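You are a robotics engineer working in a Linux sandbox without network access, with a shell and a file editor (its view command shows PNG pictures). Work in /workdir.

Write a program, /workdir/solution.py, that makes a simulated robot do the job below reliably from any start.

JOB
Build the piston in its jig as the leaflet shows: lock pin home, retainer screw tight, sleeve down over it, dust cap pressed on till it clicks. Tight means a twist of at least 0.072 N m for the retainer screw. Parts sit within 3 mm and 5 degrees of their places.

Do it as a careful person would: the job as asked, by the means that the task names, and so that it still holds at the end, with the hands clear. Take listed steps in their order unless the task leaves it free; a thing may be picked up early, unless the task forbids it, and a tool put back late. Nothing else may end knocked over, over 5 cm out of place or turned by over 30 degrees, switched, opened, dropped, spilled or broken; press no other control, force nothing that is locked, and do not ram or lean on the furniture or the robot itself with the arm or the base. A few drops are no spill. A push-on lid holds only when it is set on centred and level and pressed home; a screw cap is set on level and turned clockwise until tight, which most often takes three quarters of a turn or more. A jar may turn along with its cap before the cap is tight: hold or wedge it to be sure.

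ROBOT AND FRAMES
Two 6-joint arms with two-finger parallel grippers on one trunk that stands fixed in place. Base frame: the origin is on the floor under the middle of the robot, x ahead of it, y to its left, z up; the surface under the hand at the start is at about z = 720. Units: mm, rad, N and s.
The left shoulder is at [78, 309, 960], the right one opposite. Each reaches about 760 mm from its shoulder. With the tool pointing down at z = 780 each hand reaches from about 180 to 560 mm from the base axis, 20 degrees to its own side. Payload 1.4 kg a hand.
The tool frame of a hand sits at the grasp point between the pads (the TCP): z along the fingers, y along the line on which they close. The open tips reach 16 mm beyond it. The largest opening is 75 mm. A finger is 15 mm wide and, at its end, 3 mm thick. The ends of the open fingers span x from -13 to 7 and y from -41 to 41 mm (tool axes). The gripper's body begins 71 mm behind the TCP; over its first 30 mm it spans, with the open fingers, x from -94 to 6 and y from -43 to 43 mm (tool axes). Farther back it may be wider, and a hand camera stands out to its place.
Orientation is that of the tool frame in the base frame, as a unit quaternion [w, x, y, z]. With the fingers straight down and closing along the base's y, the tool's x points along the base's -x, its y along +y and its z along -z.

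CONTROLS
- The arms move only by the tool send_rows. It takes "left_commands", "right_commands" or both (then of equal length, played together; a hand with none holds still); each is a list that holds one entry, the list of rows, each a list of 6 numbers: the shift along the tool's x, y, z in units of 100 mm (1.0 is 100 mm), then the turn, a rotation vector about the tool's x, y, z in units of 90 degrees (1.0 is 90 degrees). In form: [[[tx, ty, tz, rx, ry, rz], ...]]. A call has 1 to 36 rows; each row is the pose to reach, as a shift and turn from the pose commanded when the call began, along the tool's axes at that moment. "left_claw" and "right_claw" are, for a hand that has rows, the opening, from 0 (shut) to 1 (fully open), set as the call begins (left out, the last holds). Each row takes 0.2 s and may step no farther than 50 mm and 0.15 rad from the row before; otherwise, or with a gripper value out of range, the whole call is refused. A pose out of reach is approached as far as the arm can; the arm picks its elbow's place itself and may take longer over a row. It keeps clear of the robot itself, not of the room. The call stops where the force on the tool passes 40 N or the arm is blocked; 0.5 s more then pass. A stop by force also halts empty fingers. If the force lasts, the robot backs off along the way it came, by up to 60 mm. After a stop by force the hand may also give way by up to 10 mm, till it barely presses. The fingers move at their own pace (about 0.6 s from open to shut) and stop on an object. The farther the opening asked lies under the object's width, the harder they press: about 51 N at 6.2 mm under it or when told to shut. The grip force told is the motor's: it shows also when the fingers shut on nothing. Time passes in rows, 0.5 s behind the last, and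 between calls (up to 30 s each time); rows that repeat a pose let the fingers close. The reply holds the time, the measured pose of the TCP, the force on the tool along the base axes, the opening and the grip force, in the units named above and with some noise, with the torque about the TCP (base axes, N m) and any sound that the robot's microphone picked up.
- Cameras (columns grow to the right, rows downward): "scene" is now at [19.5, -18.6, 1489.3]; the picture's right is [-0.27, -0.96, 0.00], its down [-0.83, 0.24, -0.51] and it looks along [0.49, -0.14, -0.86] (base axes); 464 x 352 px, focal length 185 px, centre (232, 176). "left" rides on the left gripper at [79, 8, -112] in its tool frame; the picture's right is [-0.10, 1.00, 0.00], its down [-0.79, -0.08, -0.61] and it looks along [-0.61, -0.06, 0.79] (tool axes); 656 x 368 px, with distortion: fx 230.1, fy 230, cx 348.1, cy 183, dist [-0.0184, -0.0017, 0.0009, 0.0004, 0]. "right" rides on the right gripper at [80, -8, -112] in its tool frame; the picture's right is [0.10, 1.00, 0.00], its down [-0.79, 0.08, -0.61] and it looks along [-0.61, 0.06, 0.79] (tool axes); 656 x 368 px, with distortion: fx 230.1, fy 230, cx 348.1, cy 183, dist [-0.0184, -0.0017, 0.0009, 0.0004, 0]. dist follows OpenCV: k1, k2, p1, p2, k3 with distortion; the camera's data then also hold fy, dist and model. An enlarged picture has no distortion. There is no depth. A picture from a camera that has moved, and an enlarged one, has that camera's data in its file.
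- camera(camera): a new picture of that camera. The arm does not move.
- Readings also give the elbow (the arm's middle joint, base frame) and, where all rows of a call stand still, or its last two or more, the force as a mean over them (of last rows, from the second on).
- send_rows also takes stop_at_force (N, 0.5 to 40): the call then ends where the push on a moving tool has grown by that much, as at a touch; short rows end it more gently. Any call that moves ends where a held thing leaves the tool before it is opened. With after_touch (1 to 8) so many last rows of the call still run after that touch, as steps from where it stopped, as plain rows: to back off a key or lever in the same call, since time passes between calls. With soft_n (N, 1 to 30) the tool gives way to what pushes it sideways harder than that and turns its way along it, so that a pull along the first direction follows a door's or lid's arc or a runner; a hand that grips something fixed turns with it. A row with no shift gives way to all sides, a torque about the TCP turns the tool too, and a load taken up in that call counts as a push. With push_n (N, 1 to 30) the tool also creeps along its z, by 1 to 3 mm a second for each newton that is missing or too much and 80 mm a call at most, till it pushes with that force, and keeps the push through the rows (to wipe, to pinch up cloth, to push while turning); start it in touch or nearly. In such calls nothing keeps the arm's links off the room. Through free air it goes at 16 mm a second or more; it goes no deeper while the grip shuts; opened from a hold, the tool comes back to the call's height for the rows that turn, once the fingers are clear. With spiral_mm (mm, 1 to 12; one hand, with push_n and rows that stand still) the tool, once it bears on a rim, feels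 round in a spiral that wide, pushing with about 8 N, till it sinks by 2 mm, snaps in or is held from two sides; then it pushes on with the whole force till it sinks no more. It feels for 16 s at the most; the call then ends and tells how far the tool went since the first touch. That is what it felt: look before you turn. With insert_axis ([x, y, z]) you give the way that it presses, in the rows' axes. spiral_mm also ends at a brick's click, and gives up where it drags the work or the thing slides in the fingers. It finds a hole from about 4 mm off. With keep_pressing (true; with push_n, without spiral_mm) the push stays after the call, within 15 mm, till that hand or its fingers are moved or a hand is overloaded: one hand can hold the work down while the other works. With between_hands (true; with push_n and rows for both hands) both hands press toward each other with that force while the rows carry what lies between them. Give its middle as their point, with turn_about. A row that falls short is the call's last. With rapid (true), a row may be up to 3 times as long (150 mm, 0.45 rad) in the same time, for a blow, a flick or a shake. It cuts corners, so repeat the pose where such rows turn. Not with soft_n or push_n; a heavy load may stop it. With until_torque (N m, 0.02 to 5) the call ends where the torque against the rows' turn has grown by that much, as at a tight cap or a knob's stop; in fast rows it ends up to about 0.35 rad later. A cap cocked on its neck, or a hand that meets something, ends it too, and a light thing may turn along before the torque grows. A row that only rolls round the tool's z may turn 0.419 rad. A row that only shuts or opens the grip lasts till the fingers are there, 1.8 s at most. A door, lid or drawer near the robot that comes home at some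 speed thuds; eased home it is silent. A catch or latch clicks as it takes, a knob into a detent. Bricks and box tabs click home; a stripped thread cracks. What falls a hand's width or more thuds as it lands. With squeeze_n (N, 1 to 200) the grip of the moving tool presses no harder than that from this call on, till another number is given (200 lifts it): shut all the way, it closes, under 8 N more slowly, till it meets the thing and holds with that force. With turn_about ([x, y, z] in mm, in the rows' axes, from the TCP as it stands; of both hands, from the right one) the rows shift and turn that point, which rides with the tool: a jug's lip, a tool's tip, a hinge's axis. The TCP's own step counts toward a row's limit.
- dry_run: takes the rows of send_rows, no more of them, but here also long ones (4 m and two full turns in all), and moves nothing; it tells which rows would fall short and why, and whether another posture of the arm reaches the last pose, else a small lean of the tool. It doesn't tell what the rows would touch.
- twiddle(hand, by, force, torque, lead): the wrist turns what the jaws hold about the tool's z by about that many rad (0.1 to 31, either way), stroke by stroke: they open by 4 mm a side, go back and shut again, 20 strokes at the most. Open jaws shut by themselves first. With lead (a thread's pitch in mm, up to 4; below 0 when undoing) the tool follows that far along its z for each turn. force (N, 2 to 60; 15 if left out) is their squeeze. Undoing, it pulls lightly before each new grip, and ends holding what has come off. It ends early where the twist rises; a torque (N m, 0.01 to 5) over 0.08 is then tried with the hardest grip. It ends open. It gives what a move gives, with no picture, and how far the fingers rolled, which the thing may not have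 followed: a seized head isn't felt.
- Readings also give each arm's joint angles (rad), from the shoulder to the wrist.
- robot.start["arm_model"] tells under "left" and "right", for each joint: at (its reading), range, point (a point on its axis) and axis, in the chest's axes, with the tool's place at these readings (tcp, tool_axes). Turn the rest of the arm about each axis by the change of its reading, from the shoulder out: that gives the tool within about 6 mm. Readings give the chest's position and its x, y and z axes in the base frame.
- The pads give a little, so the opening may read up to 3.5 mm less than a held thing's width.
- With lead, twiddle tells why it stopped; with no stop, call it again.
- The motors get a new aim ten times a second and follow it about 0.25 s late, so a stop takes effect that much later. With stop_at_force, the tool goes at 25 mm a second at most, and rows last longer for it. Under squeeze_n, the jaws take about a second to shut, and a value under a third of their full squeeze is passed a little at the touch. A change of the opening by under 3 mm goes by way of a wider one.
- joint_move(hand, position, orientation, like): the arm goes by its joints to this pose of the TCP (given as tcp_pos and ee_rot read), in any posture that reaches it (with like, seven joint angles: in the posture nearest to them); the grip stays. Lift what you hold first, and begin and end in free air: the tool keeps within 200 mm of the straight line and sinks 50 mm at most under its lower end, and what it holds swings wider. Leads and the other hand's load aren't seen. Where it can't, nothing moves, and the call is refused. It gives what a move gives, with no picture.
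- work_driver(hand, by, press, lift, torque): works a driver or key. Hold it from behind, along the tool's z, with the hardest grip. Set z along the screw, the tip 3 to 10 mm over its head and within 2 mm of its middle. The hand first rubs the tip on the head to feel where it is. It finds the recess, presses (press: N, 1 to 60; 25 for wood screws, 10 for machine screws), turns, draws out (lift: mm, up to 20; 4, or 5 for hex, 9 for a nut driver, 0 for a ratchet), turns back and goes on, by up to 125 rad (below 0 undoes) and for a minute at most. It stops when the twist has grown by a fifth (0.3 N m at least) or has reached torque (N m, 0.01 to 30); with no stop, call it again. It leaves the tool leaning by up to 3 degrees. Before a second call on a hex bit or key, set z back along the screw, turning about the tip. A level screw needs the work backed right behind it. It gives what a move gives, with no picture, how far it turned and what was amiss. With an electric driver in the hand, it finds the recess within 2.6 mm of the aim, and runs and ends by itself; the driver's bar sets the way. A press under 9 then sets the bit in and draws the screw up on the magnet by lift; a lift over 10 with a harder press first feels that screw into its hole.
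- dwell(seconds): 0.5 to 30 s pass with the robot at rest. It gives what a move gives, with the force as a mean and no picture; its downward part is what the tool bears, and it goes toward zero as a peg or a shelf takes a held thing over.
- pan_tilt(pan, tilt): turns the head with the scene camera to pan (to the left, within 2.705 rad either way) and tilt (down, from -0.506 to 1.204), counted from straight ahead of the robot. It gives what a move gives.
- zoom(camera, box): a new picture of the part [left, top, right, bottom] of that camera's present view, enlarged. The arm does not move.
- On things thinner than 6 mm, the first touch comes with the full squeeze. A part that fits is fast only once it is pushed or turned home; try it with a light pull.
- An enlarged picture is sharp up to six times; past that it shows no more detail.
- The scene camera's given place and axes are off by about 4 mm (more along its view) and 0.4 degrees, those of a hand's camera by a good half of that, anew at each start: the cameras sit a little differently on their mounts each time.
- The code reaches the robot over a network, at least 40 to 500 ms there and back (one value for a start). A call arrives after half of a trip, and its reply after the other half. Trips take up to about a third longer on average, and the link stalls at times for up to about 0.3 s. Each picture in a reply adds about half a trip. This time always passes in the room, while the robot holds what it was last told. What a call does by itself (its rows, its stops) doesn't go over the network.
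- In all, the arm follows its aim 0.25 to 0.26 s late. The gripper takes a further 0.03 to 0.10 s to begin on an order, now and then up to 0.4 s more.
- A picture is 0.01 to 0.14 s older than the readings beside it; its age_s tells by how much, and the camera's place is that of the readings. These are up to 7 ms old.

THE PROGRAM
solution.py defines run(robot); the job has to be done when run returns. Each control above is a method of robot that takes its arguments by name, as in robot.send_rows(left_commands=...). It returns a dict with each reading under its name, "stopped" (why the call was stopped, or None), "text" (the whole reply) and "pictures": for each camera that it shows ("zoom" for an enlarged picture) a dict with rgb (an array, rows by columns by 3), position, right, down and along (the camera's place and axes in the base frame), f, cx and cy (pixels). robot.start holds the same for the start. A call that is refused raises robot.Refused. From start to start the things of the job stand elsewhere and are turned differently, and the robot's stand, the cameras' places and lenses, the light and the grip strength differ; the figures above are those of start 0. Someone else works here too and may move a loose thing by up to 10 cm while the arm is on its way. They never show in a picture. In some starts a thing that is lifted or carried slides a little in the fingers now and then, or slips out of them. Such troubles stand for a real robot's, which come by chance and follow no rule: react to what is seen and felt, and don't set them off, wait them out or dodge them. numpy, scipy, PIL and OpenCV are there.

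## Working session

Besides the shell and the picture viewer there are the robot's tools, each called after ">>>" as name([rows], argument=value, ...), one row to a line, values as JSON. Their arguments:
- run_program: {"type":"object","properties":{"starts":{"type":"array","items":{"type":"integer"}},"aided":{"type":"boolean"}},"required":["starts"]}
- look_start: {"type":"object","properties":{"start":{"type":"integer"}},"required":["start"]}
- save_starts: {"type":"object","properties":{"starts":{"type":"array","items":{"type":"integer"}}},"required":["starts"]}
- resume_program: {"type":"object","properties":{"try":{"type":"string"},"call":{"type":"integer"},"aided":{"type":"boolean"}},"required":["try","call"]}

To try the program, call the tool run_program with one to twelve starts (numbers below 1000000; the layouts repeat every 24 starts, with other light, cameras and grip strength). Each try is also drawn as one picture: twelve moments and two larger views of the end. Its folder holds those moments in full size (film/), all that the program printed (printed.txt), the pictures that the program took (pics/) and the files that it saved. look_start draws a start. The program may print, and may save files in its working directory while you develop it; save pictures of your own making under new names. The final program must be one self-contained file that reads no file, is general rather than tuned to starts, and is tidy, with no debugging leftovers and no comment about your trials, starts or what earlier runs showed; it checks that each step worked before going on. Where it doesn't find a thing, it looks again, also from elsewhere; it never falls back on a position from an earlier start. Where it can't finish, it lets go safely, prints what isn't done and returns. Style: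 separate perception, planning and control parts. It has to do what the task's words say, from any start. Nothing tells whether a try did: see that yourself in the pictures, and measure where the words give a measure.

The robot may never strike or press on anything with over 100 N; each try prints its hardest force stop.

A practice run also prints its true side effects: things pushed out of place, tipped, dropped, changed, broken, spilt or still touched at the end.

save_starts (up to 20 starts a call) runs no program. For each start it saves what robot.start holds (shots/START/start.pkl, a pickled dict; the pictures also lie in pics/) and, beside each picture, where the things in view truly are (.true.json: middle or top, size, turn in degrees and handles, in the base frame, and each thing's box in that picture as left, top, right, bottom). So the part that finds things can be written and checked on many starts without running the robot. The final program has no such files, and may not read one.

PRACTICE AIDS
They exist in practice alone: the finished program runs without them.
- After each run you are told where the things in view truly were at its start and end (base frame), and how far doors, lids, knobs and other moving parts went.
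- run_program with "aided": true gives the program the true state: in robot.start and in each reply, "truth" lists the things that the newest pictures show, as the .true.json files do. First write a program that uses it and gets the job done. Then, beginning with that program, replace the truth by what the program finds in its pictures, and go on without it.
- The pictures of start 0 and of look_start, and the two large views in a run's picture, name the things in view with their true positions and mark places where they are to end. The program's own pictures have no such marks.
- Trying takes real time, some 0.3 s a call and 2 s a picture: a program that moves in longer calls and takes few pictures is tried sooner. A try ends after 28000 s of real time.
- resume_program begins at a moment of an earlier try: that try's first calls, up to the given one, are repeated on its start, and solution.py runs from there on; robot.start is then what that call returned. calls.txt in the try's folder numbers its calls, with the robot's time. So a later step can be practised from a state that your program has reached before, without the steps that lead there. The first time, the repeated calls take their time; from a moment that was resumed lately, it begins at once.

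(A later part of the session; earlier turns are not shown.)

```bash
cd /workdir; cat src/00_head.py src/10_geometry.py src/20_shapes.py src/21_things.py
```

```text
"""Builds the sleeved piston in its jig, in the order of the leaflet.

The file has five parts: geometry, models, perception, planning and control; the job itself comes last.
Lengths are in mm and angles in rad. The world frame is the base frame, set true on the jig.
"""
import contextlib
import functools
import itertools

import cv2
import numpy as np
from scipy.sparse.csgraph import dijkstra
from scipy.spatial import ConvexHull
from scipy.spatial.transform import Rotation


class Trouble(Exception):
    """A step did not work and may be tried again."""


class Stopped(Trouble):
    """The robot has cut a move short."""
# ======================================================================================================
# Geometry
# ======================================================================================================

X, Y, Z = np.eye(3)
CROSS = np.array([np.cross(np.eye(3), axis).ravel() for axis in (X, Y, Z)])
DEG = np.pi / 180
norm = np.linalg.norm


def unit(v):
    v = np.asarray(v, float)
    return v / np.maximum(norm(v, axis=-1, keepdims=True), 1e-12)


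def wrap(angle):
    return (angle + np.pi) % (2 * np.pi) - np.pi


def bearing(v):
    return np.arctan2(v[..., 1], v[..., 0])


def rotation(vector):
    vector = np.asarray(vector, float)
    angle = norm(vector, axis=-1)[..., None, None]
    K = (unit(vector) @ CROSS).reshape(vector.shape[:-1] + (3, 3))
    return np.eye(3) + np.sin(angle) * K + (1 - np.cos(angle)) * K @ K


def rotation_vector(R):
    return Rotation.from_matrix(R.reshape(-1, 3, 3)).as_rotvec().reshape(R.shape[:-1])


def frame(R=np.eye(3), p=(0, 0, 0)):
    """A pose, or a stack of poses, as 4 x 4 matrices."""
    R, p = np.asarray(R, float), np.asarray(p, float)
    T = np.zeros(np.broadcast_shapes(R.shape[:-2], p.shape[:-1]) + (4, 4))
    T[..., :3, :3], T[..., :3, 3], T[..., 3, 3] = R, p, 1
    return T


def shift(p):
    return frame(p=p)


def spin(axis, angle):
    return frame(rotation(np.multiply.outer(angle, axis)))


def swung(T, point, angle):
    """The pose turned about the upright through a point."""
    return shift(point) @ spin(Z, angle) @ shift(-point) @ T


def inv(T):
    R = np.swapaxes(T[..., :3, :3], -1, -2)
    return frame(R, -(R @ T[..., :3, 3:])[..., 0])


def place(T, points):
    """The points, given in the frame T, in the frame that T is given in."""
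    points = np.asarray(points, float)
    origin = T[..., :3, 3] if points.ndim == 1 else T[..., None, :3, 3]
    return points @ np.swapaxes(T[..., :3, :3], -1, -2) + origin


def twist(x):
    x = np.asarray(x, float)
    return frame(rotation(x[..., 3:]), x[..., :3])


def untwist(T):
    return np.concatenate([T[..., :3, 3], rotation_vector(T[..., :3, :3])], -1)


def adjoint(T):
    """Carries a small twist from the frame T into the frame that T is given in."""
    R = T[:3, :3]
    return np.block([[R, np.cross(T[:3, 3], R.T).T], [np.zeros((3, 3)), R]])


def turn_between(a, b):
    axis = np.cross(a, b)
    return rotation(unit(axis) * np.arctan2(norm(axis), np.dot(a, b)))


def angle_between(a, b):
    return np.arccos(np.clip(np.sum(unit(a) * unit(b), -1), -1, 1))


def between(A, B, count):
    """Poses on the straight way from A to B, both included."""
    t = np.linspace(0, 1, count + 1)[:, None]
    turn = rotation_vector(B[:3, :3] @ A[:3, :3].T)
    return frame(rotation(t * turn) @ A[:3, :3], A[:3, 3] + t * (B[:3, 3] - A[:3, 3]))


DOWN = spin(Y, np.pi)


def leaning(heading, tilt):
    """A tool with level jaws: straight down, then leaned by tilt toward heading, away from its camera."""
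    return spin(Z, heading) @ spin(Y, -np.asarray(tilt)) @ DOWN


def grid(*axes):
    """All combinations of the values, one array for each axis."""
    return [a.ravel() for a in np.meshgrid(*axes, indexing="ij")]
# ======================================================================================================
# Models
# ======================================================================================================

HERE = np.eye(4)
ALONG_X = spin(Y, np.pi / 2)


def ring(radius, z, count, arc=(0, 2 * np.pi)):
    a = arc[0] + (arc[1] - arc[0]) * (np.arange(count) + 0.5) / count
    return np.c_[radius * np.cos(a), radius * np.sin(a), np.full(count, z)]


def spaced(a, b, gap):
    count = max(2, round(norm(np.subtract(b, a)) / gap))
    return np.linspace(a, b, 2 * count + 1)[1::2]


class Hull:
    """A convex body that blocks the view."""

    def __init__(self, corners, shrink=0.35):
        self.corners = np.asarray(corners, float)
        planes = np.unique(ConvexHull(self.corners).equations.round(5), axis=0)
        self.normals, self.offsets = planes[:, :3], planes[:, 3] + shrink

    def hides(self, eye, points):
        a, b = self.normals @ eye + self.offsets, points @ self.normals.T + self.offsets
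        t = a / np.where(abs(a - b) < 1e-9, 1e-9, a - b)
        enters, leaves = np.where((a > 0) & (b <= 0), t, 0).max(1), np.where((a <= 0) & (b > 0), t, 1).min(1)
        return (enters < leaves) & ~((a > 0) & (b > 0)).any(1)


class Prism:
    """A box whose upright edges are rounded, up to a cylinder; it is what the hands keep clear of."""

    def __init__(self, pose, half, corner=0.0):
        self.pose, self.half, self.corner = pose, np.asarray(half, float), corner

    def moved(self, T):
        return Prism(T @ self.pose, self.half, self.corner)

    def distance(self, points):
        out = abs((points - self.pose[:3, 3]) @ self.pose[:3, :3]) - self.half + [self.corner, self.corner, 0]
        side = norm(np.maximum(out[..., :2], 0), axis=-1) + np.minimum(out[..., :2].max(-1), 0) - self.corner
        return np.hypot(np.maximum(side, 0), np.maximum(out[..., 2], 0)) + np.minimum(np.maximum(side, out[..., 2]), 0)


class Shape:
    """The edges, coloured surfaces and solid bodies of a thing, in its own frame."""

    def __init__(self, gap=2.0):
        self.gap = gap
        self.edge_rows = np.zeros((0, 7))
        self.spots, self.spot_colours = np.zeros((0, 3)), []
        self.skin = np.zeros((0, 3))
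        self.walls, self.hulls, self.prisms = [], [], []

    def edge(self, points, ways, weight):
        if weight:
            self.edge_rows = np.vstack([self.edge_rows, np.c_[points, ways, np.full(len(points), weight)]])

    def line(self, a, b, weight=1.0):
        points = spaced(a, b, self.gap)
        self.edge(points, np.tile(unit(np.subtract(b, a)), (len(points), 1)), weight)

    def circle(self, radius, z, weight=1.0, T=HERE, arc=(0, 2 * np.pi)):
        points = ring(radius, z, max(10, round(radius * (arc[1] - arc[0]) / self.gap)), arc)
        self.edge(place(T, points), unit(np.cross(Z, points)) @ T[:3, :3].T, weight)

    def paint(self, colour, points):
        if colour:
            self.spots = np.vstack([self.spots, points])
            self.spot_colours += [colour] * len(points)

    def drum(self, radius, bottom, top, colour=None, rims=(1, 1), T=HERE, bore=0.0, opaque=True):
        self.circle(radius, bottom, rims[0], T)
        self.circle(radius, top, rims[1], T)
        self.walls.append((radius, spaced(bottom, top, self.gap), T))
        rims = np.vstack([ring(radius, bottom, 24), ring(radius, top, 24)])
        if opaque:
            self.hulls.append(Hull(place(T, rims)))
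        self.prisms.append(Prism(T @ shift((bottom + top) / 2 * Z), [radius, radius, (top - bottom) / 2], radius))
        count = max(6, round(radius / self.gap))
        side = np.vstack([ring(radius, z, count) for z in spaced(bottom, top, 5 * self.gap)])
        ends = [ring(r, z, count) for r in spaced(bore, radius, 5 * self.gap) for z in (bottom, top)]
        self.paint(colour, place(T, np.vstack([side] + ends * opaque)))
        self.skin = np.vstack([self.skin, place(T, np.vstack([rims[::2], side[::2]]))])

    def block(self, low, high, colour=None, corner=0.0, weights=(1, 1, 1)):
        """weights: of the lower, the upright and the upper edges."""
        low, high = np.array(low, float), np.array(high, float)
        corners = np.array(list(itertools.product(*zip(low, high))))
        for a, b in itertools.combinations(corners, 2):
            if np.count_nonzero(a - b) == 1:
                trim = unit(b - a) * max(corner, 1) * (a[2] == b[2])
                self.line(a + trim, b - trim, weights[1 if a[2] != b[2] else 0 if a[2] == low[2] else 2])
        self.hulls.append(Hull(corners))
        self.prisms.append(Prism(shift((low + high) / 2), (high - low) / 2, corner))
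        steps = np.array(list(itertools.product([0, 0.2, 0.5, 0.8, 1], repeat=3)))
        self.paint(colour, low + steps[(steps % 1 == 0).sum(1) == 1] * (high - low))
        self.skin = np.vstack([self.skin, low + steps[(steps % 1 == 0).sum(1) > 1] * (high - low)])

    def edges(self, eye):
        """Rows of point, direction and weight, with the outlines of the round bodies as seen from eye."""
        rows = [self.edge_rows]
        for radius, heights, T in self.walls:
            local = (eye - T[:3, 3]) @ T[:3, :3]
            away = max(np.hypot(local[0], local[1]), 1e-6)
            for a in bearing(local) + np.array([-1, 1]) * np.arccos(min(1, radius / away)):
                points = place(T, [radius * np.cos(a), radius * np.sin(a), 0]) + heights[:, None] * T[:3, 2]
                rows.append(np.c_[points, np.tile(np.r_[T[:3, 2], away > 1.05 * radius], (len(points), 1))])
        return np.vstack(rows)

    def hides(self, eye, points):
        hidden = np.zeros(len(points), bool)
        for hull in self.hulls:
            hidden |= hull.hides(eye, points)
        return hidden
TABLE = 720.0
PEDESTALS = {"seal": -25.0, "retainer": 55.0}


def jig_shape():
    """From the foot of the post; the pin's hole faces -x and the slot runs along y."""
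    s = Shape(3.0)
    s.block([-62.5, -65.5, 0], [50.6, 65.5, 10.1], "orange", 6, (0.3, 0, 1))
    s.block([-30.84, -34.96, 10.1], [30.84, 34.96, 57.7], "blue")
    for x in (-59.8, -48):
        s.line([x, -33, 10.1], [x, 33, 10.1])
    for y in (-33, 33):
        s.line([-59.8, y, 10.1], [-48, y, 10.1])
    for radius in (9.17, 5.36):
        s.circle(radius, -30.84, 1.5, shift(33.5 * Z) @ ALONG_X)
    s.drum(23.75, 57.7, 80, rims=(0, 0))
    for middle, z in itertools.product((0, np.pi), (57.7, 80)):
        s.circle(23.75, z, arc=(middle - 1.15, middle + 1.15))
    for x in (-7.74, 7.74):
        s.line([x, -19, 80], [x, 19, 80])
    return s


def rod_shape(disc=23.55, thick=7.0, boss=8.4, top=11.9, drop=46.4, eye=19.6, half=6.1, race=13.2, hub=8.2,
              bore=6.0, wide=9.9, narrow=5.7, bend=8.0, web=4.1, tap=2.9):
    """From the underside of the disc, z toward the boss, x along the eye's bore."""
    s = Shape()
    s.drum(disc, 0, thick, "metal", bore=8)
    s.drum(boss, thick, top, rims=(0.5, 1))
    s.circle(tap, top)
    E = shift(-drop * Z) @ ALONG_X
    s.drum(eye, -half, half, "metal", T=E, bore=6)
    for x in (-half, half):
        for radius, weight in ((race, 1), (hub, 1), (bore, 0.5)):
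            s.circle(radius, x, weight, E)
    side = [(wide, 0), (wide, -bend), (narrow, 18.5 - drop)]
    for x, y in itertools.product((-web, web), (-1, 1)):
        for (y0, z0), (y1, z1) in zip(side, side[1:]):
            s.line([x, y * y0, z0], [x, y * y1, z1])
    s.hulls.append(Hull([[x, y * w, z] for x in (-web, web) for y in (-1, 1) for w, z in side]))
    s.prisms.append(Prism(shift(-14 * Z), [web, wide, 14]))
    return s


def pin_shape(shaft=5.15, length=57.0, point=4.15, knob=11.25, back=23.3, chamfer=1.5, face=10.0):
    """From the knob's shoulder, z toward the point."""
    s = Shape(1.6)
    s.drum(shaft, 0, length - 1.2, "metal", rims=(0.5, 0))
    s.circle(point, length)
    s.drum(knob, chamfer - back, -chamfer, "red", rims=(0.6, 0.6))
    s.circle(face, -back)
    s.circle(face, 0)
    return s


def seal_shape(outer=24.3, inner=22.75, height=6.9, hole=9.2, floor=2.35, foot=24.3):
    s = Shape()
    s.drum(outer, 0, height, "brown", rims=(0, 1), opaque=False)
    s.circle(foot, 0)
    s.circle(inner, height, 0.5)
    s.circle(hole, floor)
    s.hulls.append(Hull(np.vstack([ring(outer, 0, 24), ring(outer, floor, 24)])))
    s.paint("brown", np.vstack([ring(r, floor, 16) for r in (13, 19)]))
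    return s


def retainer_shape(radius=22.1, low=0.65, high=7.25, top=7.8, groove=12.95, hole=3.75):
    s = Shape()
    s.drum(radius, low, high, "grey", bore=5)
    s.circle(groove, top, 0.7)
    s.circle(hole, top, 2)
    return s


def screw_shape(shank=2.42, length=11.4, head=4.4, rim=3.0, crown=3.64, top=3.95, recess=2.8):
    """From the underside of the head, z toward the recess."""
    s = Shape(0.7)
    s.drum(shank, -length, 0, "metal", rims=(1, 0))
    s.drum(head, 0, rim, "metal")
    s.circle(crown, top, 0.5)
    s.circle(recess, top, 0.5)
    return s


def sleeve_shape(body=27.8, flange=29.6, height=52.2, under=48.7, mouth=27.1):
    s = Shape(2.5)
    s.drum(body, 0, under, "dark", rims=(1, 0), bore=25)
    s.drum(flange, under, height, rims=(0.5, 1))
    s.circle(mouth, height)
    return s


def cap_shape(brim=29.9, under=4.8, upper=6.4, knob=10.9, shoulder=17.2, crown=9.35, top=19.0, plug=24.5):
    s = Shape()
    s.drum(plug, 0, under, rims=(0.5, 0))
    s.drum(brim, under, upper, "red", bore=10)
    s.drum(knob, upper, shoulder, "red", rims=(0.5, 0.7))
    s.circle(crown, top, 0.5)
    return s


def board_shape(long=95.0, wide=45.0, thick=12.0):
    s = Shape(5.0)
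    s.block([-long, -wide, 0], [long, wide, thick], "white", 6, (0.3, 0, 1))
    s.prisms += [Prism(shift([x, 0, 16]), [17, 17, 5], 17) for x in PEDESTALS.values()]
    return s


def stand_shape(deep=35.0, wide=52.5, height=70.0):
    """The block that holds the driver."""
    s = Shape(4.0)
    s.block([-deep, -wide, 0], [deep, wide, height], "dark", weights=(1, 0.6, 1))
    return s


def fork_shape(half=36.0, thick=5.5, post=17.2, height=75.0):
    s = Shape(4.0)
    s.block([-half, -half, 0], [half, half, thick], "dark", 2, (1, 0, 0.6))
    s.drum(post, thick, height, "dark", rims=(0.3, 0.6))
    return s


def rest_shape(long=41.0, wide=22.0, thick=3.0):
    s = Shape(4.0)
    s.block([-long, -wide, 0], [long, wide, thick], "dark", 2, (1, 0, 0.6))
    s.prisms.append(Prism(shift(8 * Z), [long - 5, 14, 8]))
    return s


def driver_shape(deep=21.0, wide=21.0, low=99.5, top=208.0, fillet=7.3, panel=12.6, panel_low=114.3, panel_top=177.6,
                 nose=14.1, chin=82.1, neck=74.0, collar=6.8, bit=3.2, taper=6.0):
    """From the point of the bit, z up the body; the way bar runs along x."""
    s = Shape(2.5)
    inner = np.array(list(itertools.product((fillet - deep, deep - fillet), (fillet - wide, wide - fillet),
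                                            (low + fillet, top - fillet))))
    ball = unit(list(itertools.product((0, 0.45, 1), repeat=3))[1:]) * fillet
    s.hulls.append(Hull(np.vstack([c + ball * np.sign(c - inner.mean(0)) for c in inner]), 0.1))
    for a, b in itertools.combinations(inner, 2):
        if np.count_nonzero(a - b) == 1:
            s.walls.append((fillet, spaced(0, norm(b - a), s.gap), frame(turn_between(Z, unit(b - a)), a)))
    s.prisms += [Prism(shift((low + top) / 2 * Z), [deep, wide, (top - low) / 2], fillet),
                 Prism(shift(90 * Z), [27, 4, 5])]
    s.paint("yellow", [[x * deep, y, z] for x in (-1, 1) for y in (-12, 0, 12) for z in spaced(low, top, 15)])
    s.paint("yellow", [[x, y * wide, z] for x in (-15, 15) for y in (-1, 1) for z in spaced(low, top, 15)])
    s.skin = np.array([[x * deep, y * wide, z] for x in (-1, 1) for y in (-1, 1) for z in np.linspace(low, top, 6)])
    for y in (-wide, wide):
        corners = [[-panel, y, panel_low], [panel, y, panel_low], [panel, y, panel_top], [-panel, y, panel_top]]
        for a, b in zip(corners, np.roll(corners, 1, 0)):
            s.line(a, b, 1.5)
    s.drum(nose, chin, low, rims=(0.3, 0))
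    s.hulls.append(Hull(np.vstack([ring(nose, chin, 16), ring(collar, neck, 16)])))
    s.circle(collar, neck, 0.5)
    s.drum(bit, taper, neck, rims=(0, 0))
    s.skin = np.vstack([s.skin, [0, 0, 0]])
    return s


@functools.lru_cache(None)
def hand_shape(opening):
    """The fingers and the gripper's body in the tool's frame; the fingers' straight side faces the hand's camera."""
    s = Shape(1.5)
    front, back, tip, knee = 6.6, -5.8, 16.0, -10.7
    for side in (-1, 1):
        def at(x, out, z):
            return [x, side * (opening / 2 + out), z]

        s.line(at(front, 0.3, tip), at(front, 2.3, tip), 3)
        s.line(at(front - 1.5, 0, tip), at(back + 1, 0, tip), 2)
        s.line(at(back - 2, 0, tip - 2), at(-45, 1, -33))
        s.line(at(front, 2.8, tip - 1), at(front, 7.5, knee))
        s.line(at(front, 7.5, knee), at(front, 19.9, -40))
        end = ((front, tip, 2.6), (back, tip, 2.6), (-28, knee, 3), (front, knee, 7.5))
        root = ((front, knee, 7.5), (-28, knee, 3), (-80, -62, 12), (front, -40, 19.9), (front, -71, 27))
        s.hulls.append(Hull([at(x, out, z) for x, z, wide in end for out in (0, wide)]))
        s.hulls.append(Hull([at(x, out, z) for x, z, wide in root for out in (1, wide)]))
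    s.hulls.append(Hull(list(itertools.product((-94, 6), (-43, 43), (-71, -101)))))
    s.skin = s.edge_rows[:, :3]
    return s
```

```bash
cd /workdir; cat src/22_kinematics.py src/23_parts.py src/24_arm_model.py
```

```text
class Kinematics:
    """One arm as its motors know it. Angles count from the posture with the upper arm up and the tool down."""

    JOINTS = [0, 1, 3, 4, 5, 6]
    REST = np.array([0, 0, 1, 1, 1, 0]) * np.pi / 2
    AXES = np.array([Z, Y, Y, Y, X, Z])

    def __init__(self, model, chest):
        at, span, points, axes = (np.array(model[k])[self.JOINTS] for k in ("at", "range", "point", "axis"))
        T = chest
        for i in range(6):
            axis, point = unit(axes[i]), points[i].copy()
            axes[i], points[i] = T[:3, :3] @ axis, place(T, point)
            T = T @ shift(point) @ spin(axis, self.REST[i] - at[i]) @ shift(-point)
        self.sign = np.sign(np.sum(axes * self.AXES, 1))
        self.low, self.high = np.sort(self.sign[:, None] * (span - self.REST[:, None]), 1).T
        wrist = np.array([points[5, 0], 0, points[4, 2]])
        self.base = points[0] * [1, 1, 0]
        self.links = np.diff([self.base, *points[1:4], wrist], axis=0) * [1, 0, 1]
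        self.reach = (place(T, model["tcp"]) - wrist) * [-1, 0, -1]

    def from_readings(self, joints):
        return self.sign * (np.array(joints)[self.JOINTS] - self.REST)

    def to_readings(self, q):
        return np.insert(self.sign * q + self.REST, 2, 0).tolist()

    def chain(self, q):
        """The tool's pose, and each joint's axis and a point on it; q may be a stack of postures."""
        q = np.asarray(q, float)
        R, p = np.eye(3), self.base + np.zeros(q.shape[:-1] + (3,))
        axes, points = [], []
        for i in range(6):
            R = R @ rotation(q[..., i, None] * self.AXES[i])
            axes.append(R @ self.AXES[i])
            points.append(p)
            if i < 4:
                p = p + R @ self.links[i]
        R = R @ DOWN[:3, :3]
        return frame(R, p + R @ self.reach), np.stack(axes, -2), np.stack(points, -2)

    def pose(self, q):
        return self.chain(q)[0]

    def jacobian(self, q, point=(0, 0, 0)):
        """Shift of a point of the tool and turn of the tool (rows) for a turn of each joint (columns)."""
        T, axes, points = self.chain(q)
        return np.vstack([np.cross(axes, place(T, point) - points).T, axes.T])

    def solve(self, T):
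        """The posture for a pose or for a stack of poses; NaN where the arm is too short."""
        R = T[..., :3, :3]
        wrist = T[..., :3, 3] - R @ self.reach - self.base
        swing = bearing(wrist)
        R = rotation(-swing[..., None] * Z) @ R @ DOWN[:3, :3]
        pitch = np.arctan2(R[..., 0, 2], R[..., 2, 2])
        yaw, roll = -np.arcsin(np.clip(R[..., 1, 2], -1, 1)), np.arctan2(R[..., 1, 0], R[..., 1, 1])
        shoulder, upper, fore, neck = self.links[:, 2] + 1j * self.links[:, 0]
        span = wrist[..., 2] + 1j * norm(wrist[..., :2], axis=-1) - shoulder - neck * np.exp(1j * pitch)
        cosine = (abs(span) ** 2 - abs(upper) ** 2 - abs(fore) ** 2) / (2 * abs(upper * fore))
        elbow = np.arccos(np.where(abs(cosine) < 1, cosine, np.nan)) - np.angle(fore / upper)
        with np.errstate(invalid="ignore"):
            lift = np.angle(span / (upper + fore * np.exp(1j * elbow)))
        return np.stack([swing, lift, elbow, wrap(pitch - lift - elbow), yaw, roll], -1)

    def slack(self, q):
        """How far a posture keeps from the joints' ends, from a stretched elbow and from a locked wrist."""
        low = np.maximum(self.low, [-2.2, -9, -1.2, -9, -1.35, -9])
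        high = np.minimum(self.high, [2.2, 9, 9, 9, 1.35, 9])
        return np.nan_to_num(np.minimum(q - low, high - q).min(-1), nan=-1)

    def nearest(self, q, T, weights=(12, 12, 12, 1200, 1200, 1200), trust=1500):
        """Joint angles refined by a reading of the tool's pose, which is finer than their own."""
        A, weights = self.pose(q), np.array(weights)
        miss = np.r_[T[:3, 3] - A[:3, 3], rotation_vector(T[:3, :3] @ A[:3, :3].T)] * weights
        J = self.jacobian(q) * weights[:, None]
        return q + np.linalg.solve(J.T @ J + np.eye(6) * trust ** 2, J.T @ miss)
class Kind:
    """What is known beforehand of a thing: its shape, its telling colour and the ways it can lie on the table."""

    def __init__(self, shape, colour, rests=(HERE,), turns=1, least=0.3):
        self.shape, self.colour, self.rests, self.least = shape, colour, rests, least
        self.turns = turns
        low, high = shape.skin.min(0), shape.skin.max(0)
        self.middle = (low + high) / 2
        self.stable = [rest for rest in rests if place(rest, shape.skin)[:, 2].min() < 2][:2]
        self.radius = norm(shape.skin - self.middle, axis=1).max()

    def lying(self, rest, spot, headings):
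        """Poses of the thing in that rest, with its middle over the spot."""
        middle = place(rest, self.middle) * [1, 1, 0]
        return shift([spot[0], spot[1], TABLE]) @ spin(Z, np.asarray(headings, float)) @ shift(-middle) @ rest

    def headings(self, rest):
        """The headings that have to be tried to find it in that rest; turns is its symmetry, 0 for a round thing."""
        if abs(rest[2, 2]) < 0.99:
            return np.arange(24) * np.pi / 12
        return np.arange(-180, 180, 8 * self.turns) * DEG / self.turns if self.turns else np.zeros(1)


def on_side(height, rise, roll=0.0):
    return shift(height * Z) @ spin(Y, (90 - rise) * DEG) @ spin(Z, roll * DEG)


KINDS = {
    "jig": Kind(jig_shape(), "orange", least=0.4),
    "stand": Kind(stand_shape(), "dark", turns=2),
    "driver": Kind(driver_shape(), "yellow", [shift(18 * Z)], turns=2, least=0.2),
    "board": Kind(board_shape(), "white", turns=2),
    "fork": Kind(fork_shape(), "dark", turns=4),
    "rest": Kind(rest_shape(), "dark", turns=2),
    "cap": Kind(cap_shape(), "red", turns=0),
    "sleeve": Kind(sleeve_shape(), "dark", turns=0, least=0.22),
    "seal": Kind(seal_shape(), "brown", [shift(22 * Z), HERE], turns=0),
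    "retainer": Kind(retainer_shape(), "grey", [shift(21 * Z), HERE], turns=0),
    "pin": Kind(pin_shape(), "red", [on_side(11.2, -6)], turns=0, least=0.2),
    "rod": Kind(rod_shape(), "metal", [on_side(23.5, 4.5, 90), on_side(22.8, 15), on_side(23.2, 9, 45),
                                       on_side(23.2, 9, -45)], turns=2, least=0.2),
    "screw": Kind(screw_shape(), "metal", [shift(11.7 * Z), on_side(4.35, 10)], turns=0, least=0.15),
}


CORNERS = np.array([[-5.8, 0, 16], [6.6, 0, 16]])


def by_corner(low, tilts=range(-20, 51, 5), depth=6.2):
    """Grasps from above on an upright round thing, with the fingers' lowest corner at the height low."""
    tilts = np.array(tilts) * DEG
    aside = np.maximum(0.5, depth * (1 - abs(tilts) / (45 * DEG))) * np.where(tilts < 0, 1, -1)
    corner = CORNERS[(tilts >= 0).astype(int)]
    return shift(np.outer(aside, X) + low * Z) @ leaning(0, tilts) @ shift(-corner)


def by_pad(height, pad, tilts):
    """Grasps that put a point of the pads on the thing's axis at that height."""
    return shift(height * Z) @ leaning(0, np.array(tilts) * DEG) @ shift(-np.array(pad, float))


def by_ends(height, away):
    """Grasps with the jaws along the thing's axis and the fingertips so far away from it."""
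    return shift(height * Z) @ spin(X, np.array([-90, 90]) * DEG) @ shift([-0.4, 0, -16 - away])


def by_tips(height, facing):
    """Poses of shut fingers whose foremost corner bears on the middle of a thing's end."""
    tilt, roll = grid(np.arange(0, 61, 10) * DEG, np.arange(0, 360, 30) * DEG)
    turned = spin(Y, tilt) @ spin(Z, roll)
    corners = np.array(list(itertools.product((-5.3, 6.1), (-2, 2), [16])))
    weights = np.exp(2 * place(turned, corners)[..., 2])
    return shift(height * Z) @ facing @ turned @ shift(-weights @ corners / weights.sum(1, keepdims=True))


class Hold:
    """One way to hold a part: the tool's poses in the part's frame, turned about its axis; alike ones share a key.

    Across a slim place the jaws may come askew, since they turn the part straight as they shut.
    """

    def __init__(self, width, grasps, turns=range(0, 360, 10), round_part=True, seats=True, leeway=3.0):
        self.width, self.seats, self.leeway, self.slim = width, seats, leeway, width < 15 and not seats
        index, turns = grid(np.arange(len(grasps)), np.array(turns))
        self.grasps = spin(Z, turns * DEG) @ grasps[index]
        self.alike = index * 360 + (0 if round_part else turns % 180)

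    def least_alike(self, cost):
        """For each grasp, the least cost among the grasps that differ from it only by the part's symmetry."""
        least = np.empty_like(cost)
        for key in np.unique(self.alike):
            least[..., self.alike == key] = cost[..., self.alike == key].min(-1, keepdims=True)
        return least


class Part:
    """How a thing is held, and how it goes into its seat on the thing named on.

    tip is the point that goes in first, entry how far before the seat that happens, short how far before the seat
    the fingers let go, tolerance how exactly the tip has to be aimed (mm, degrees), and force how hard it may be pushed.
    ledge is the height over the seat of what lies under the fingertips, back the place of the end that is pushed,
    and home how near to its seat the part has to come.
    """

    def __init__(self, name, holds, on, seat, tip, entry, short=0.0, tolerance=(0.55, 1.4), force=4.0, squeeze=200,
                 ledge=-99.0, back=None, home=1.2):
        self.name, self.holds, self.on, self.seat = name, holds, on, seat
        self.tip, self.entry, self.short, self.tolerance = tip * Z, entry, short, np.multiply(tolerance, [1, DEG])
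        self.force, self.squeeze, self.ledge, self.home = force, squeeze, ledge, home
        self.slack = 1.5 + entry / 30
        self.inward = Z if tip > 0 else -Z
        self.shown = (back or 0.0) * Z
        self.push = back and Hold(0.0, by_tips(back, HERE if tip > 0 else DOWN), range(0, 360, 20))

    def before(self, seat, distance):
        return seat @ shift(-distance * self.inward)

    def let_go_at(self, grip):
        """How far before the seat the fingers have to let go, with the part held like that."""
        return max(self.short, self.ledge + 0.5 - place(inv(grip), CORNERS)[:, 2].min())


ALL_ROUND = range(-180, 180, 10)
SIDEWAYS = [*range(-140, -44, 10), *range(49, 141, 7)]
ROD_HOLDS = [Hold(47.1, by_pad(3.5, (1, 0, 9), [*range(-130, -39, 10), *range(0, 137, 8)]), round_part=False),
             Hold(12.2, by_pad(-46.4, (0, 0, 4), ALL_ROUND), (90, 270), False, False),
             Hold(39.2, by_pad(-46.4, (0.5, 0, 11), ALL_ROUND), (0, 180), False, False),
             Hold(7.1, by_ends(3.55, 12), round_part=False, seats=False)]
PIN_HOLDS = [Hold(22.5, by_pad(-13.5, (0.5, 0, 10.5), SIDEWAYS)), Hold(23.3, by_ends(-11.65, 5.8), seats=False),
             Hold(10.3, by_pad(16, (0.5, 0, 11.5), SIDEWAYS), seats=False)]
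SCREW_HOLDS = [Hold(8.8, by_corner(-2.0), leeway=1.4)]
TURNING = by_corner(0.0, range(5, 56, 5), 5.0)
PARTS = {part.name: part for part in (
    Part("rod", ROD_HOLDS, "jig", shift(80 * Z), -66.0, 66.0, short=8.0, tolerance=(0.8, 0.9), force=8, ledge=2.0),
    Part("pin", PIN_HOLDS, "jig", shift([-30.84, 0, 33.5]) @ ALONG_X, 57.0, 57.0, short=22.0, tolerance=(0.65, 1.4),
         force=6, back=-23.3),
    Part("seal", [Hold(48.6, by_corner(1.0), leeway=1.7)], "rod", shift(7.0 * Z), 0.0, 4.9, squeeze=25),
    Part("retainer", [Hold(44.2, by_corner(3.7), leeway=1.3)], "seal", shift(2.35 * Z), 0.0, 4.55, squeeze=25, ledge=4.55),
    Part("screw", SCREW_HOLDS, "retainer", shift(7.8 * Z), -11.4, 11.4, short=6.0, tolerance=(0.7, 2.0), squeeze=25,
         ledge=0.0),
    Part("sleeve", [Hold(59.2, by_corner(38.0))], "seal", shift(-29.3 * Z), 0.0, 36.4, tolerance=(0.55, 1.0), force=20),
    Part("cap", [Hold(21.8, by_corner(9.0), leeway=2.0)], "sleeve", shift(47.4 * Z), 0.0, 4.8, short=1.0,
         tolerance=(0.65, 1.5), back=19.0, home=2.5),
)}


class Bench:
    """Where the things are believed to be."""

    def __init__(self):
        self.poses = {}
        self.mounted = ["jig"]
        self.shapes = {name: kind.shape for name, kind in KINDS.items()}

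    def add(self, name, shape, T):
        self.shapes[name], self.poses[name] = shape, T

    def middle(self, name):
        return place(self.poses[name], KINDS[name].middle)

    def seat(self, part):
        return (self.poses[part.on] if part.on in self.mounted else self.seat(PARTS[part.on])) @ part.seat

    def misfit(self, part):
        """How far a part lies before its seat, how far beside the seat's axis, and how much it leans."""
        if part.name not in self.poses:
            return np.full(3, np.inf)
        T = inv(self.seat(part)) @ self.poses[part.name]
        return np.array([-T[:3, 3] @ part.inward, norm(T[:2, 3]), angle_between(T[:3, 2], Z)])

    def has_entered(self, part):
        return (self.misfit(part) < [part.entry - 1, 4.5, 8 * DEG]).all()

    def is_home(self, part):
        return (abs(self.misfit(part)) < [part.home, 4.0, 4 * DEG]).all()

    def mount(self, part):
        """Notes that a part sits level in its seat."""
        seat = self.seat(part)
        T = inv(seat) @ self.poses[part.name]
        self.poses[part.name] = seat @ shift(T[:3, 3] * [1, 1, 0]) @ spin(Z, bearing(T[:3, 0]))
        self.mounted.append(part.name)

    def shift_stack(self, way):
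        for name in ("rod", "seal", "retainer", "screw"):
            self.poses[name] = shift(way) @ self.poses[name]

    def things(self, but=()):
        return [(self.shapes[name], T) for name, T in self.poses.items() if name not in but]

    def prisms(self, but=()):
        return [prism.moved(T) for shape, T in self.things(but) for prism in shape.prisms]

    def turn_board(self):
        """The board looks alike from both ends; what stands on its pedestals tells them apart."""
        for name, x in PEDESTALS.items():
            if name in self.poses and "board" in self.poses:
                if norm(place(inv(self.poses["board"]), self.poses[name][:3, 3]) - [-x, 0, 22]) < 8:
                    self.poses["board"] = self.poses["board"] @ spin(Z, np.pi)
NO_BALLS = np.zeros((0, 4))


def hand_balls(opening):
    """Balls (x, y, z, radius) that cover a hand, in the tool's frame; the fingertips are covered closely."""
    balls = [[x, y, -88, 26] for x in (-76, -44, -12) for y in (-26, 26)]
    balls += [[-44, 0, z, 36] for z in (-115, -145)] + [[86, 0, -120, 26], [48, 0, -124, 16], [18, 0, -128, 16]]
    for side in (-1, 1):
        finger = [[x, 1.3, 14.7, 1.3] for x in (5.3, -0.5, -5.5)] + [[x, 1.9, 9, 1.9] for x in (4.7, -3, -10.5)]
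        finger += [[x, 2.6, 2, 2.6] for x in (4, -6, -15)] + [[x, 3.5, -7, 3.5] for x in (3, -9, -21)]
        finger += [[x, 5.5, -18, 5.5] for x in (1, -14, -28)] + [[x, 8, -33, 8] for x in (-1, -19, -37)]
        finger += [[x, 14, -55, 14] for x in (-6, -29, -52)] + [[-73, 14, -60, 13]] + [[-87, y, -59, 9.5] for y in (7, 21)]
        balls += [[x, side * (opening / 2 + y), z, r] for x, y, z, r in finger]
    return np.array(balls, float)


class ArmModel:
    """Where an arm truly is for given readings. Its errors are learned from the hand's pictures of the jig."""

    SLACK = np.array([0.15, 0.08, 0, 0, 0.09, 0.09]) * DEG
    SAG = np.array([0, 0, 0, 1, 1, 1]) * 5.8e-3 * DEG
    SPREAD = np.r_[np.array([1, 1, 1.2, 2.5, 2.5, 2.5]) * DEG, [15] * 3, [DEG] * 3, [2] * 3, [0.5 * DEG] * 3]
    SCATTER = np.array([0.06, 0.06, 0.06, 0.1, 0.1, 0.1]) * DEG
    WEIGHT_AT = np.array([-35.0, 0, -110])

    def __init__(self, kinematics, mount):
        self.kinematics, self.mount = kinematics, mount
        self.errors = np.zeros(18)
        self.trim = np.zeros(6)
        self.sights = []

    def chain(self, q, errors=None):
        """The true pose of the tool, and each joint's axis and a point on it."""
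        errors = self.errors + np.r_[self.trim, np.zeros(12)] if errors is None else errors
        T, axes, points = self.kinematics.chain(q)
        lever = np.sum(axes * np.cross(Z, place(T, self.WEIGHT_AT)[..., None, :] - points), -1)
        T, axes, points = self.kinematics.chain(q + errors[:6] + self.SAG * lever)
        base = shift(400 * X + 800 * Z) @ twist(errors[6:12]) @ shift(-400 * X - 800 * Z)
        return base @ T @ twist(errors[12:]), axes, place(base, points)

    def tool(self, q):
        return self.chain(q)[0]

    def solve(self, T, rounds=3):
        """The posture that truly brings the tool to a pose, or to each of a stack of poses; NaN if out of reach."""
        q = self.kinematics.solve(T)
        guess = np.where(np.isnan(q), [0, 1, -1, -0.5, 0, 0], q)
        for _ in range(rounds):
            q = self.kinematics.solve(T @ inv(self.tool(guess)) @ self.kinematics.pose(guess))
            guess = np.where(np.isnan(q), guess, q)
        return q

    def balls(self, q, opening, extra=NO_BALLS):
        """Centres and radii of the balls that cover the arm, its hand and what that holds."""
        T, axes, points = self.chain(q)
        shoulder, elbow, wrist, neck = (points[..., i, :] for i in (1, 2, 3, 4))
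        bend = elbow + 60 * unit(np.cross(wrist - elbow, axes[..., 2, :]))
        arm = [(shoulder + t * (elbow - shoulder), 58) for t in (0.3, 0.65, 1)]
        arm += [(bend + t * (wrist - bend), r) for t, r in ((0.15, 60), (0.4, 45), (0.6, 42), (0.8, 42), (1, 45))]
        arm += [(neck, 45), (neck + 55 * axes[..., 4, :], 48)]
        hand = np.vstack([hand_balls(opening), extra])
        centres = np.concatenate([np.stack([c for c, _ in arm], -2), place(T, hand[:, :3])], -2)
        return centres, np.r_[[r for _, r in arm], hand[:, 3]]

    def motion(self, q, point):
        """Shift of a point of the room that rides with the tool, and the tool's turn, for a turn of each joint."""
        return self.kinematics.jacobian(q, place(inv(self.tool(q)), point))

    def doubt(self, q, point, scale=1.0):
        """Covariance of that shift and turn, as the joints' play leaves it."""
        J = self.motion(q, point) * self.SCATTER
        return (J @ J.T + np.diag([0.15] * 3 + [0.0003] * 3) ** 2) * scale ** 2

    def learn(self, q, camera, jig, information):
        """Takes in a camera pose that was measured on the jig, with the information on the jig's apparent pose."""
        covariance = np.linalg.inv(information + 1e-4 * np.eye(6)) + self.doubt(q, jig[:3, 3])
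        self.sights.append((q, inv(camera) @ jig, np.linalg.cholesky(np.linalg.inv(covariance)).T))
        postures, seen, roots = (np.array(column) for column in zip(*self.sights))

        def misses(errors):
            off = untwist(inv(jig) @ self.chain(postures, errors)[0] @ self.mount @ seen)
            return (roots @ off[..., None])[..., 0]

        weights = np.ones((len(postures), 1))
        for _ in range(5):
            miss = misses(self.errors)
            J = np.array([((misses(self.errors + 1e-3 * step) - miss) * weights).ravel() for step in np.diag(self.SPREAD)]).T * 1e3
            pull = J.T @ (miss * weights).ravel() + self.errors / self.SPREAD
            self.errors = self.errors - self.SPREAD * np.linalg.solve(J.T @ J + np.eye(18), pull)
            weights = (1 + (misses(self.errors) ** 2).mean(1, keepdims=True) / 6) ** -0.5
        self.trim = np.zeros(6)
        return np.sqrt((misses(self.errors) ** 2).mean(1))

    def set_true(self, q, T):
        """Trims the joints' errors so that this posture gives that pose of the tool."""
        for _ in range(2):
            A = self.tool(q)
            miss = np.r_[T[:3, 3] - A[:3, 3], rotation_vector(T[:3, :3] @ A[:3, :3].T)]
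            weights = np.repeat([10, 500], 3)
            J = self.kinematics.jacobian(q) * weights[:, None]
            self.trim = self.trim + np.linalg.solve(J.T @ J + 1e4 * np.eye(6), J.T @ (miss * weights))
```

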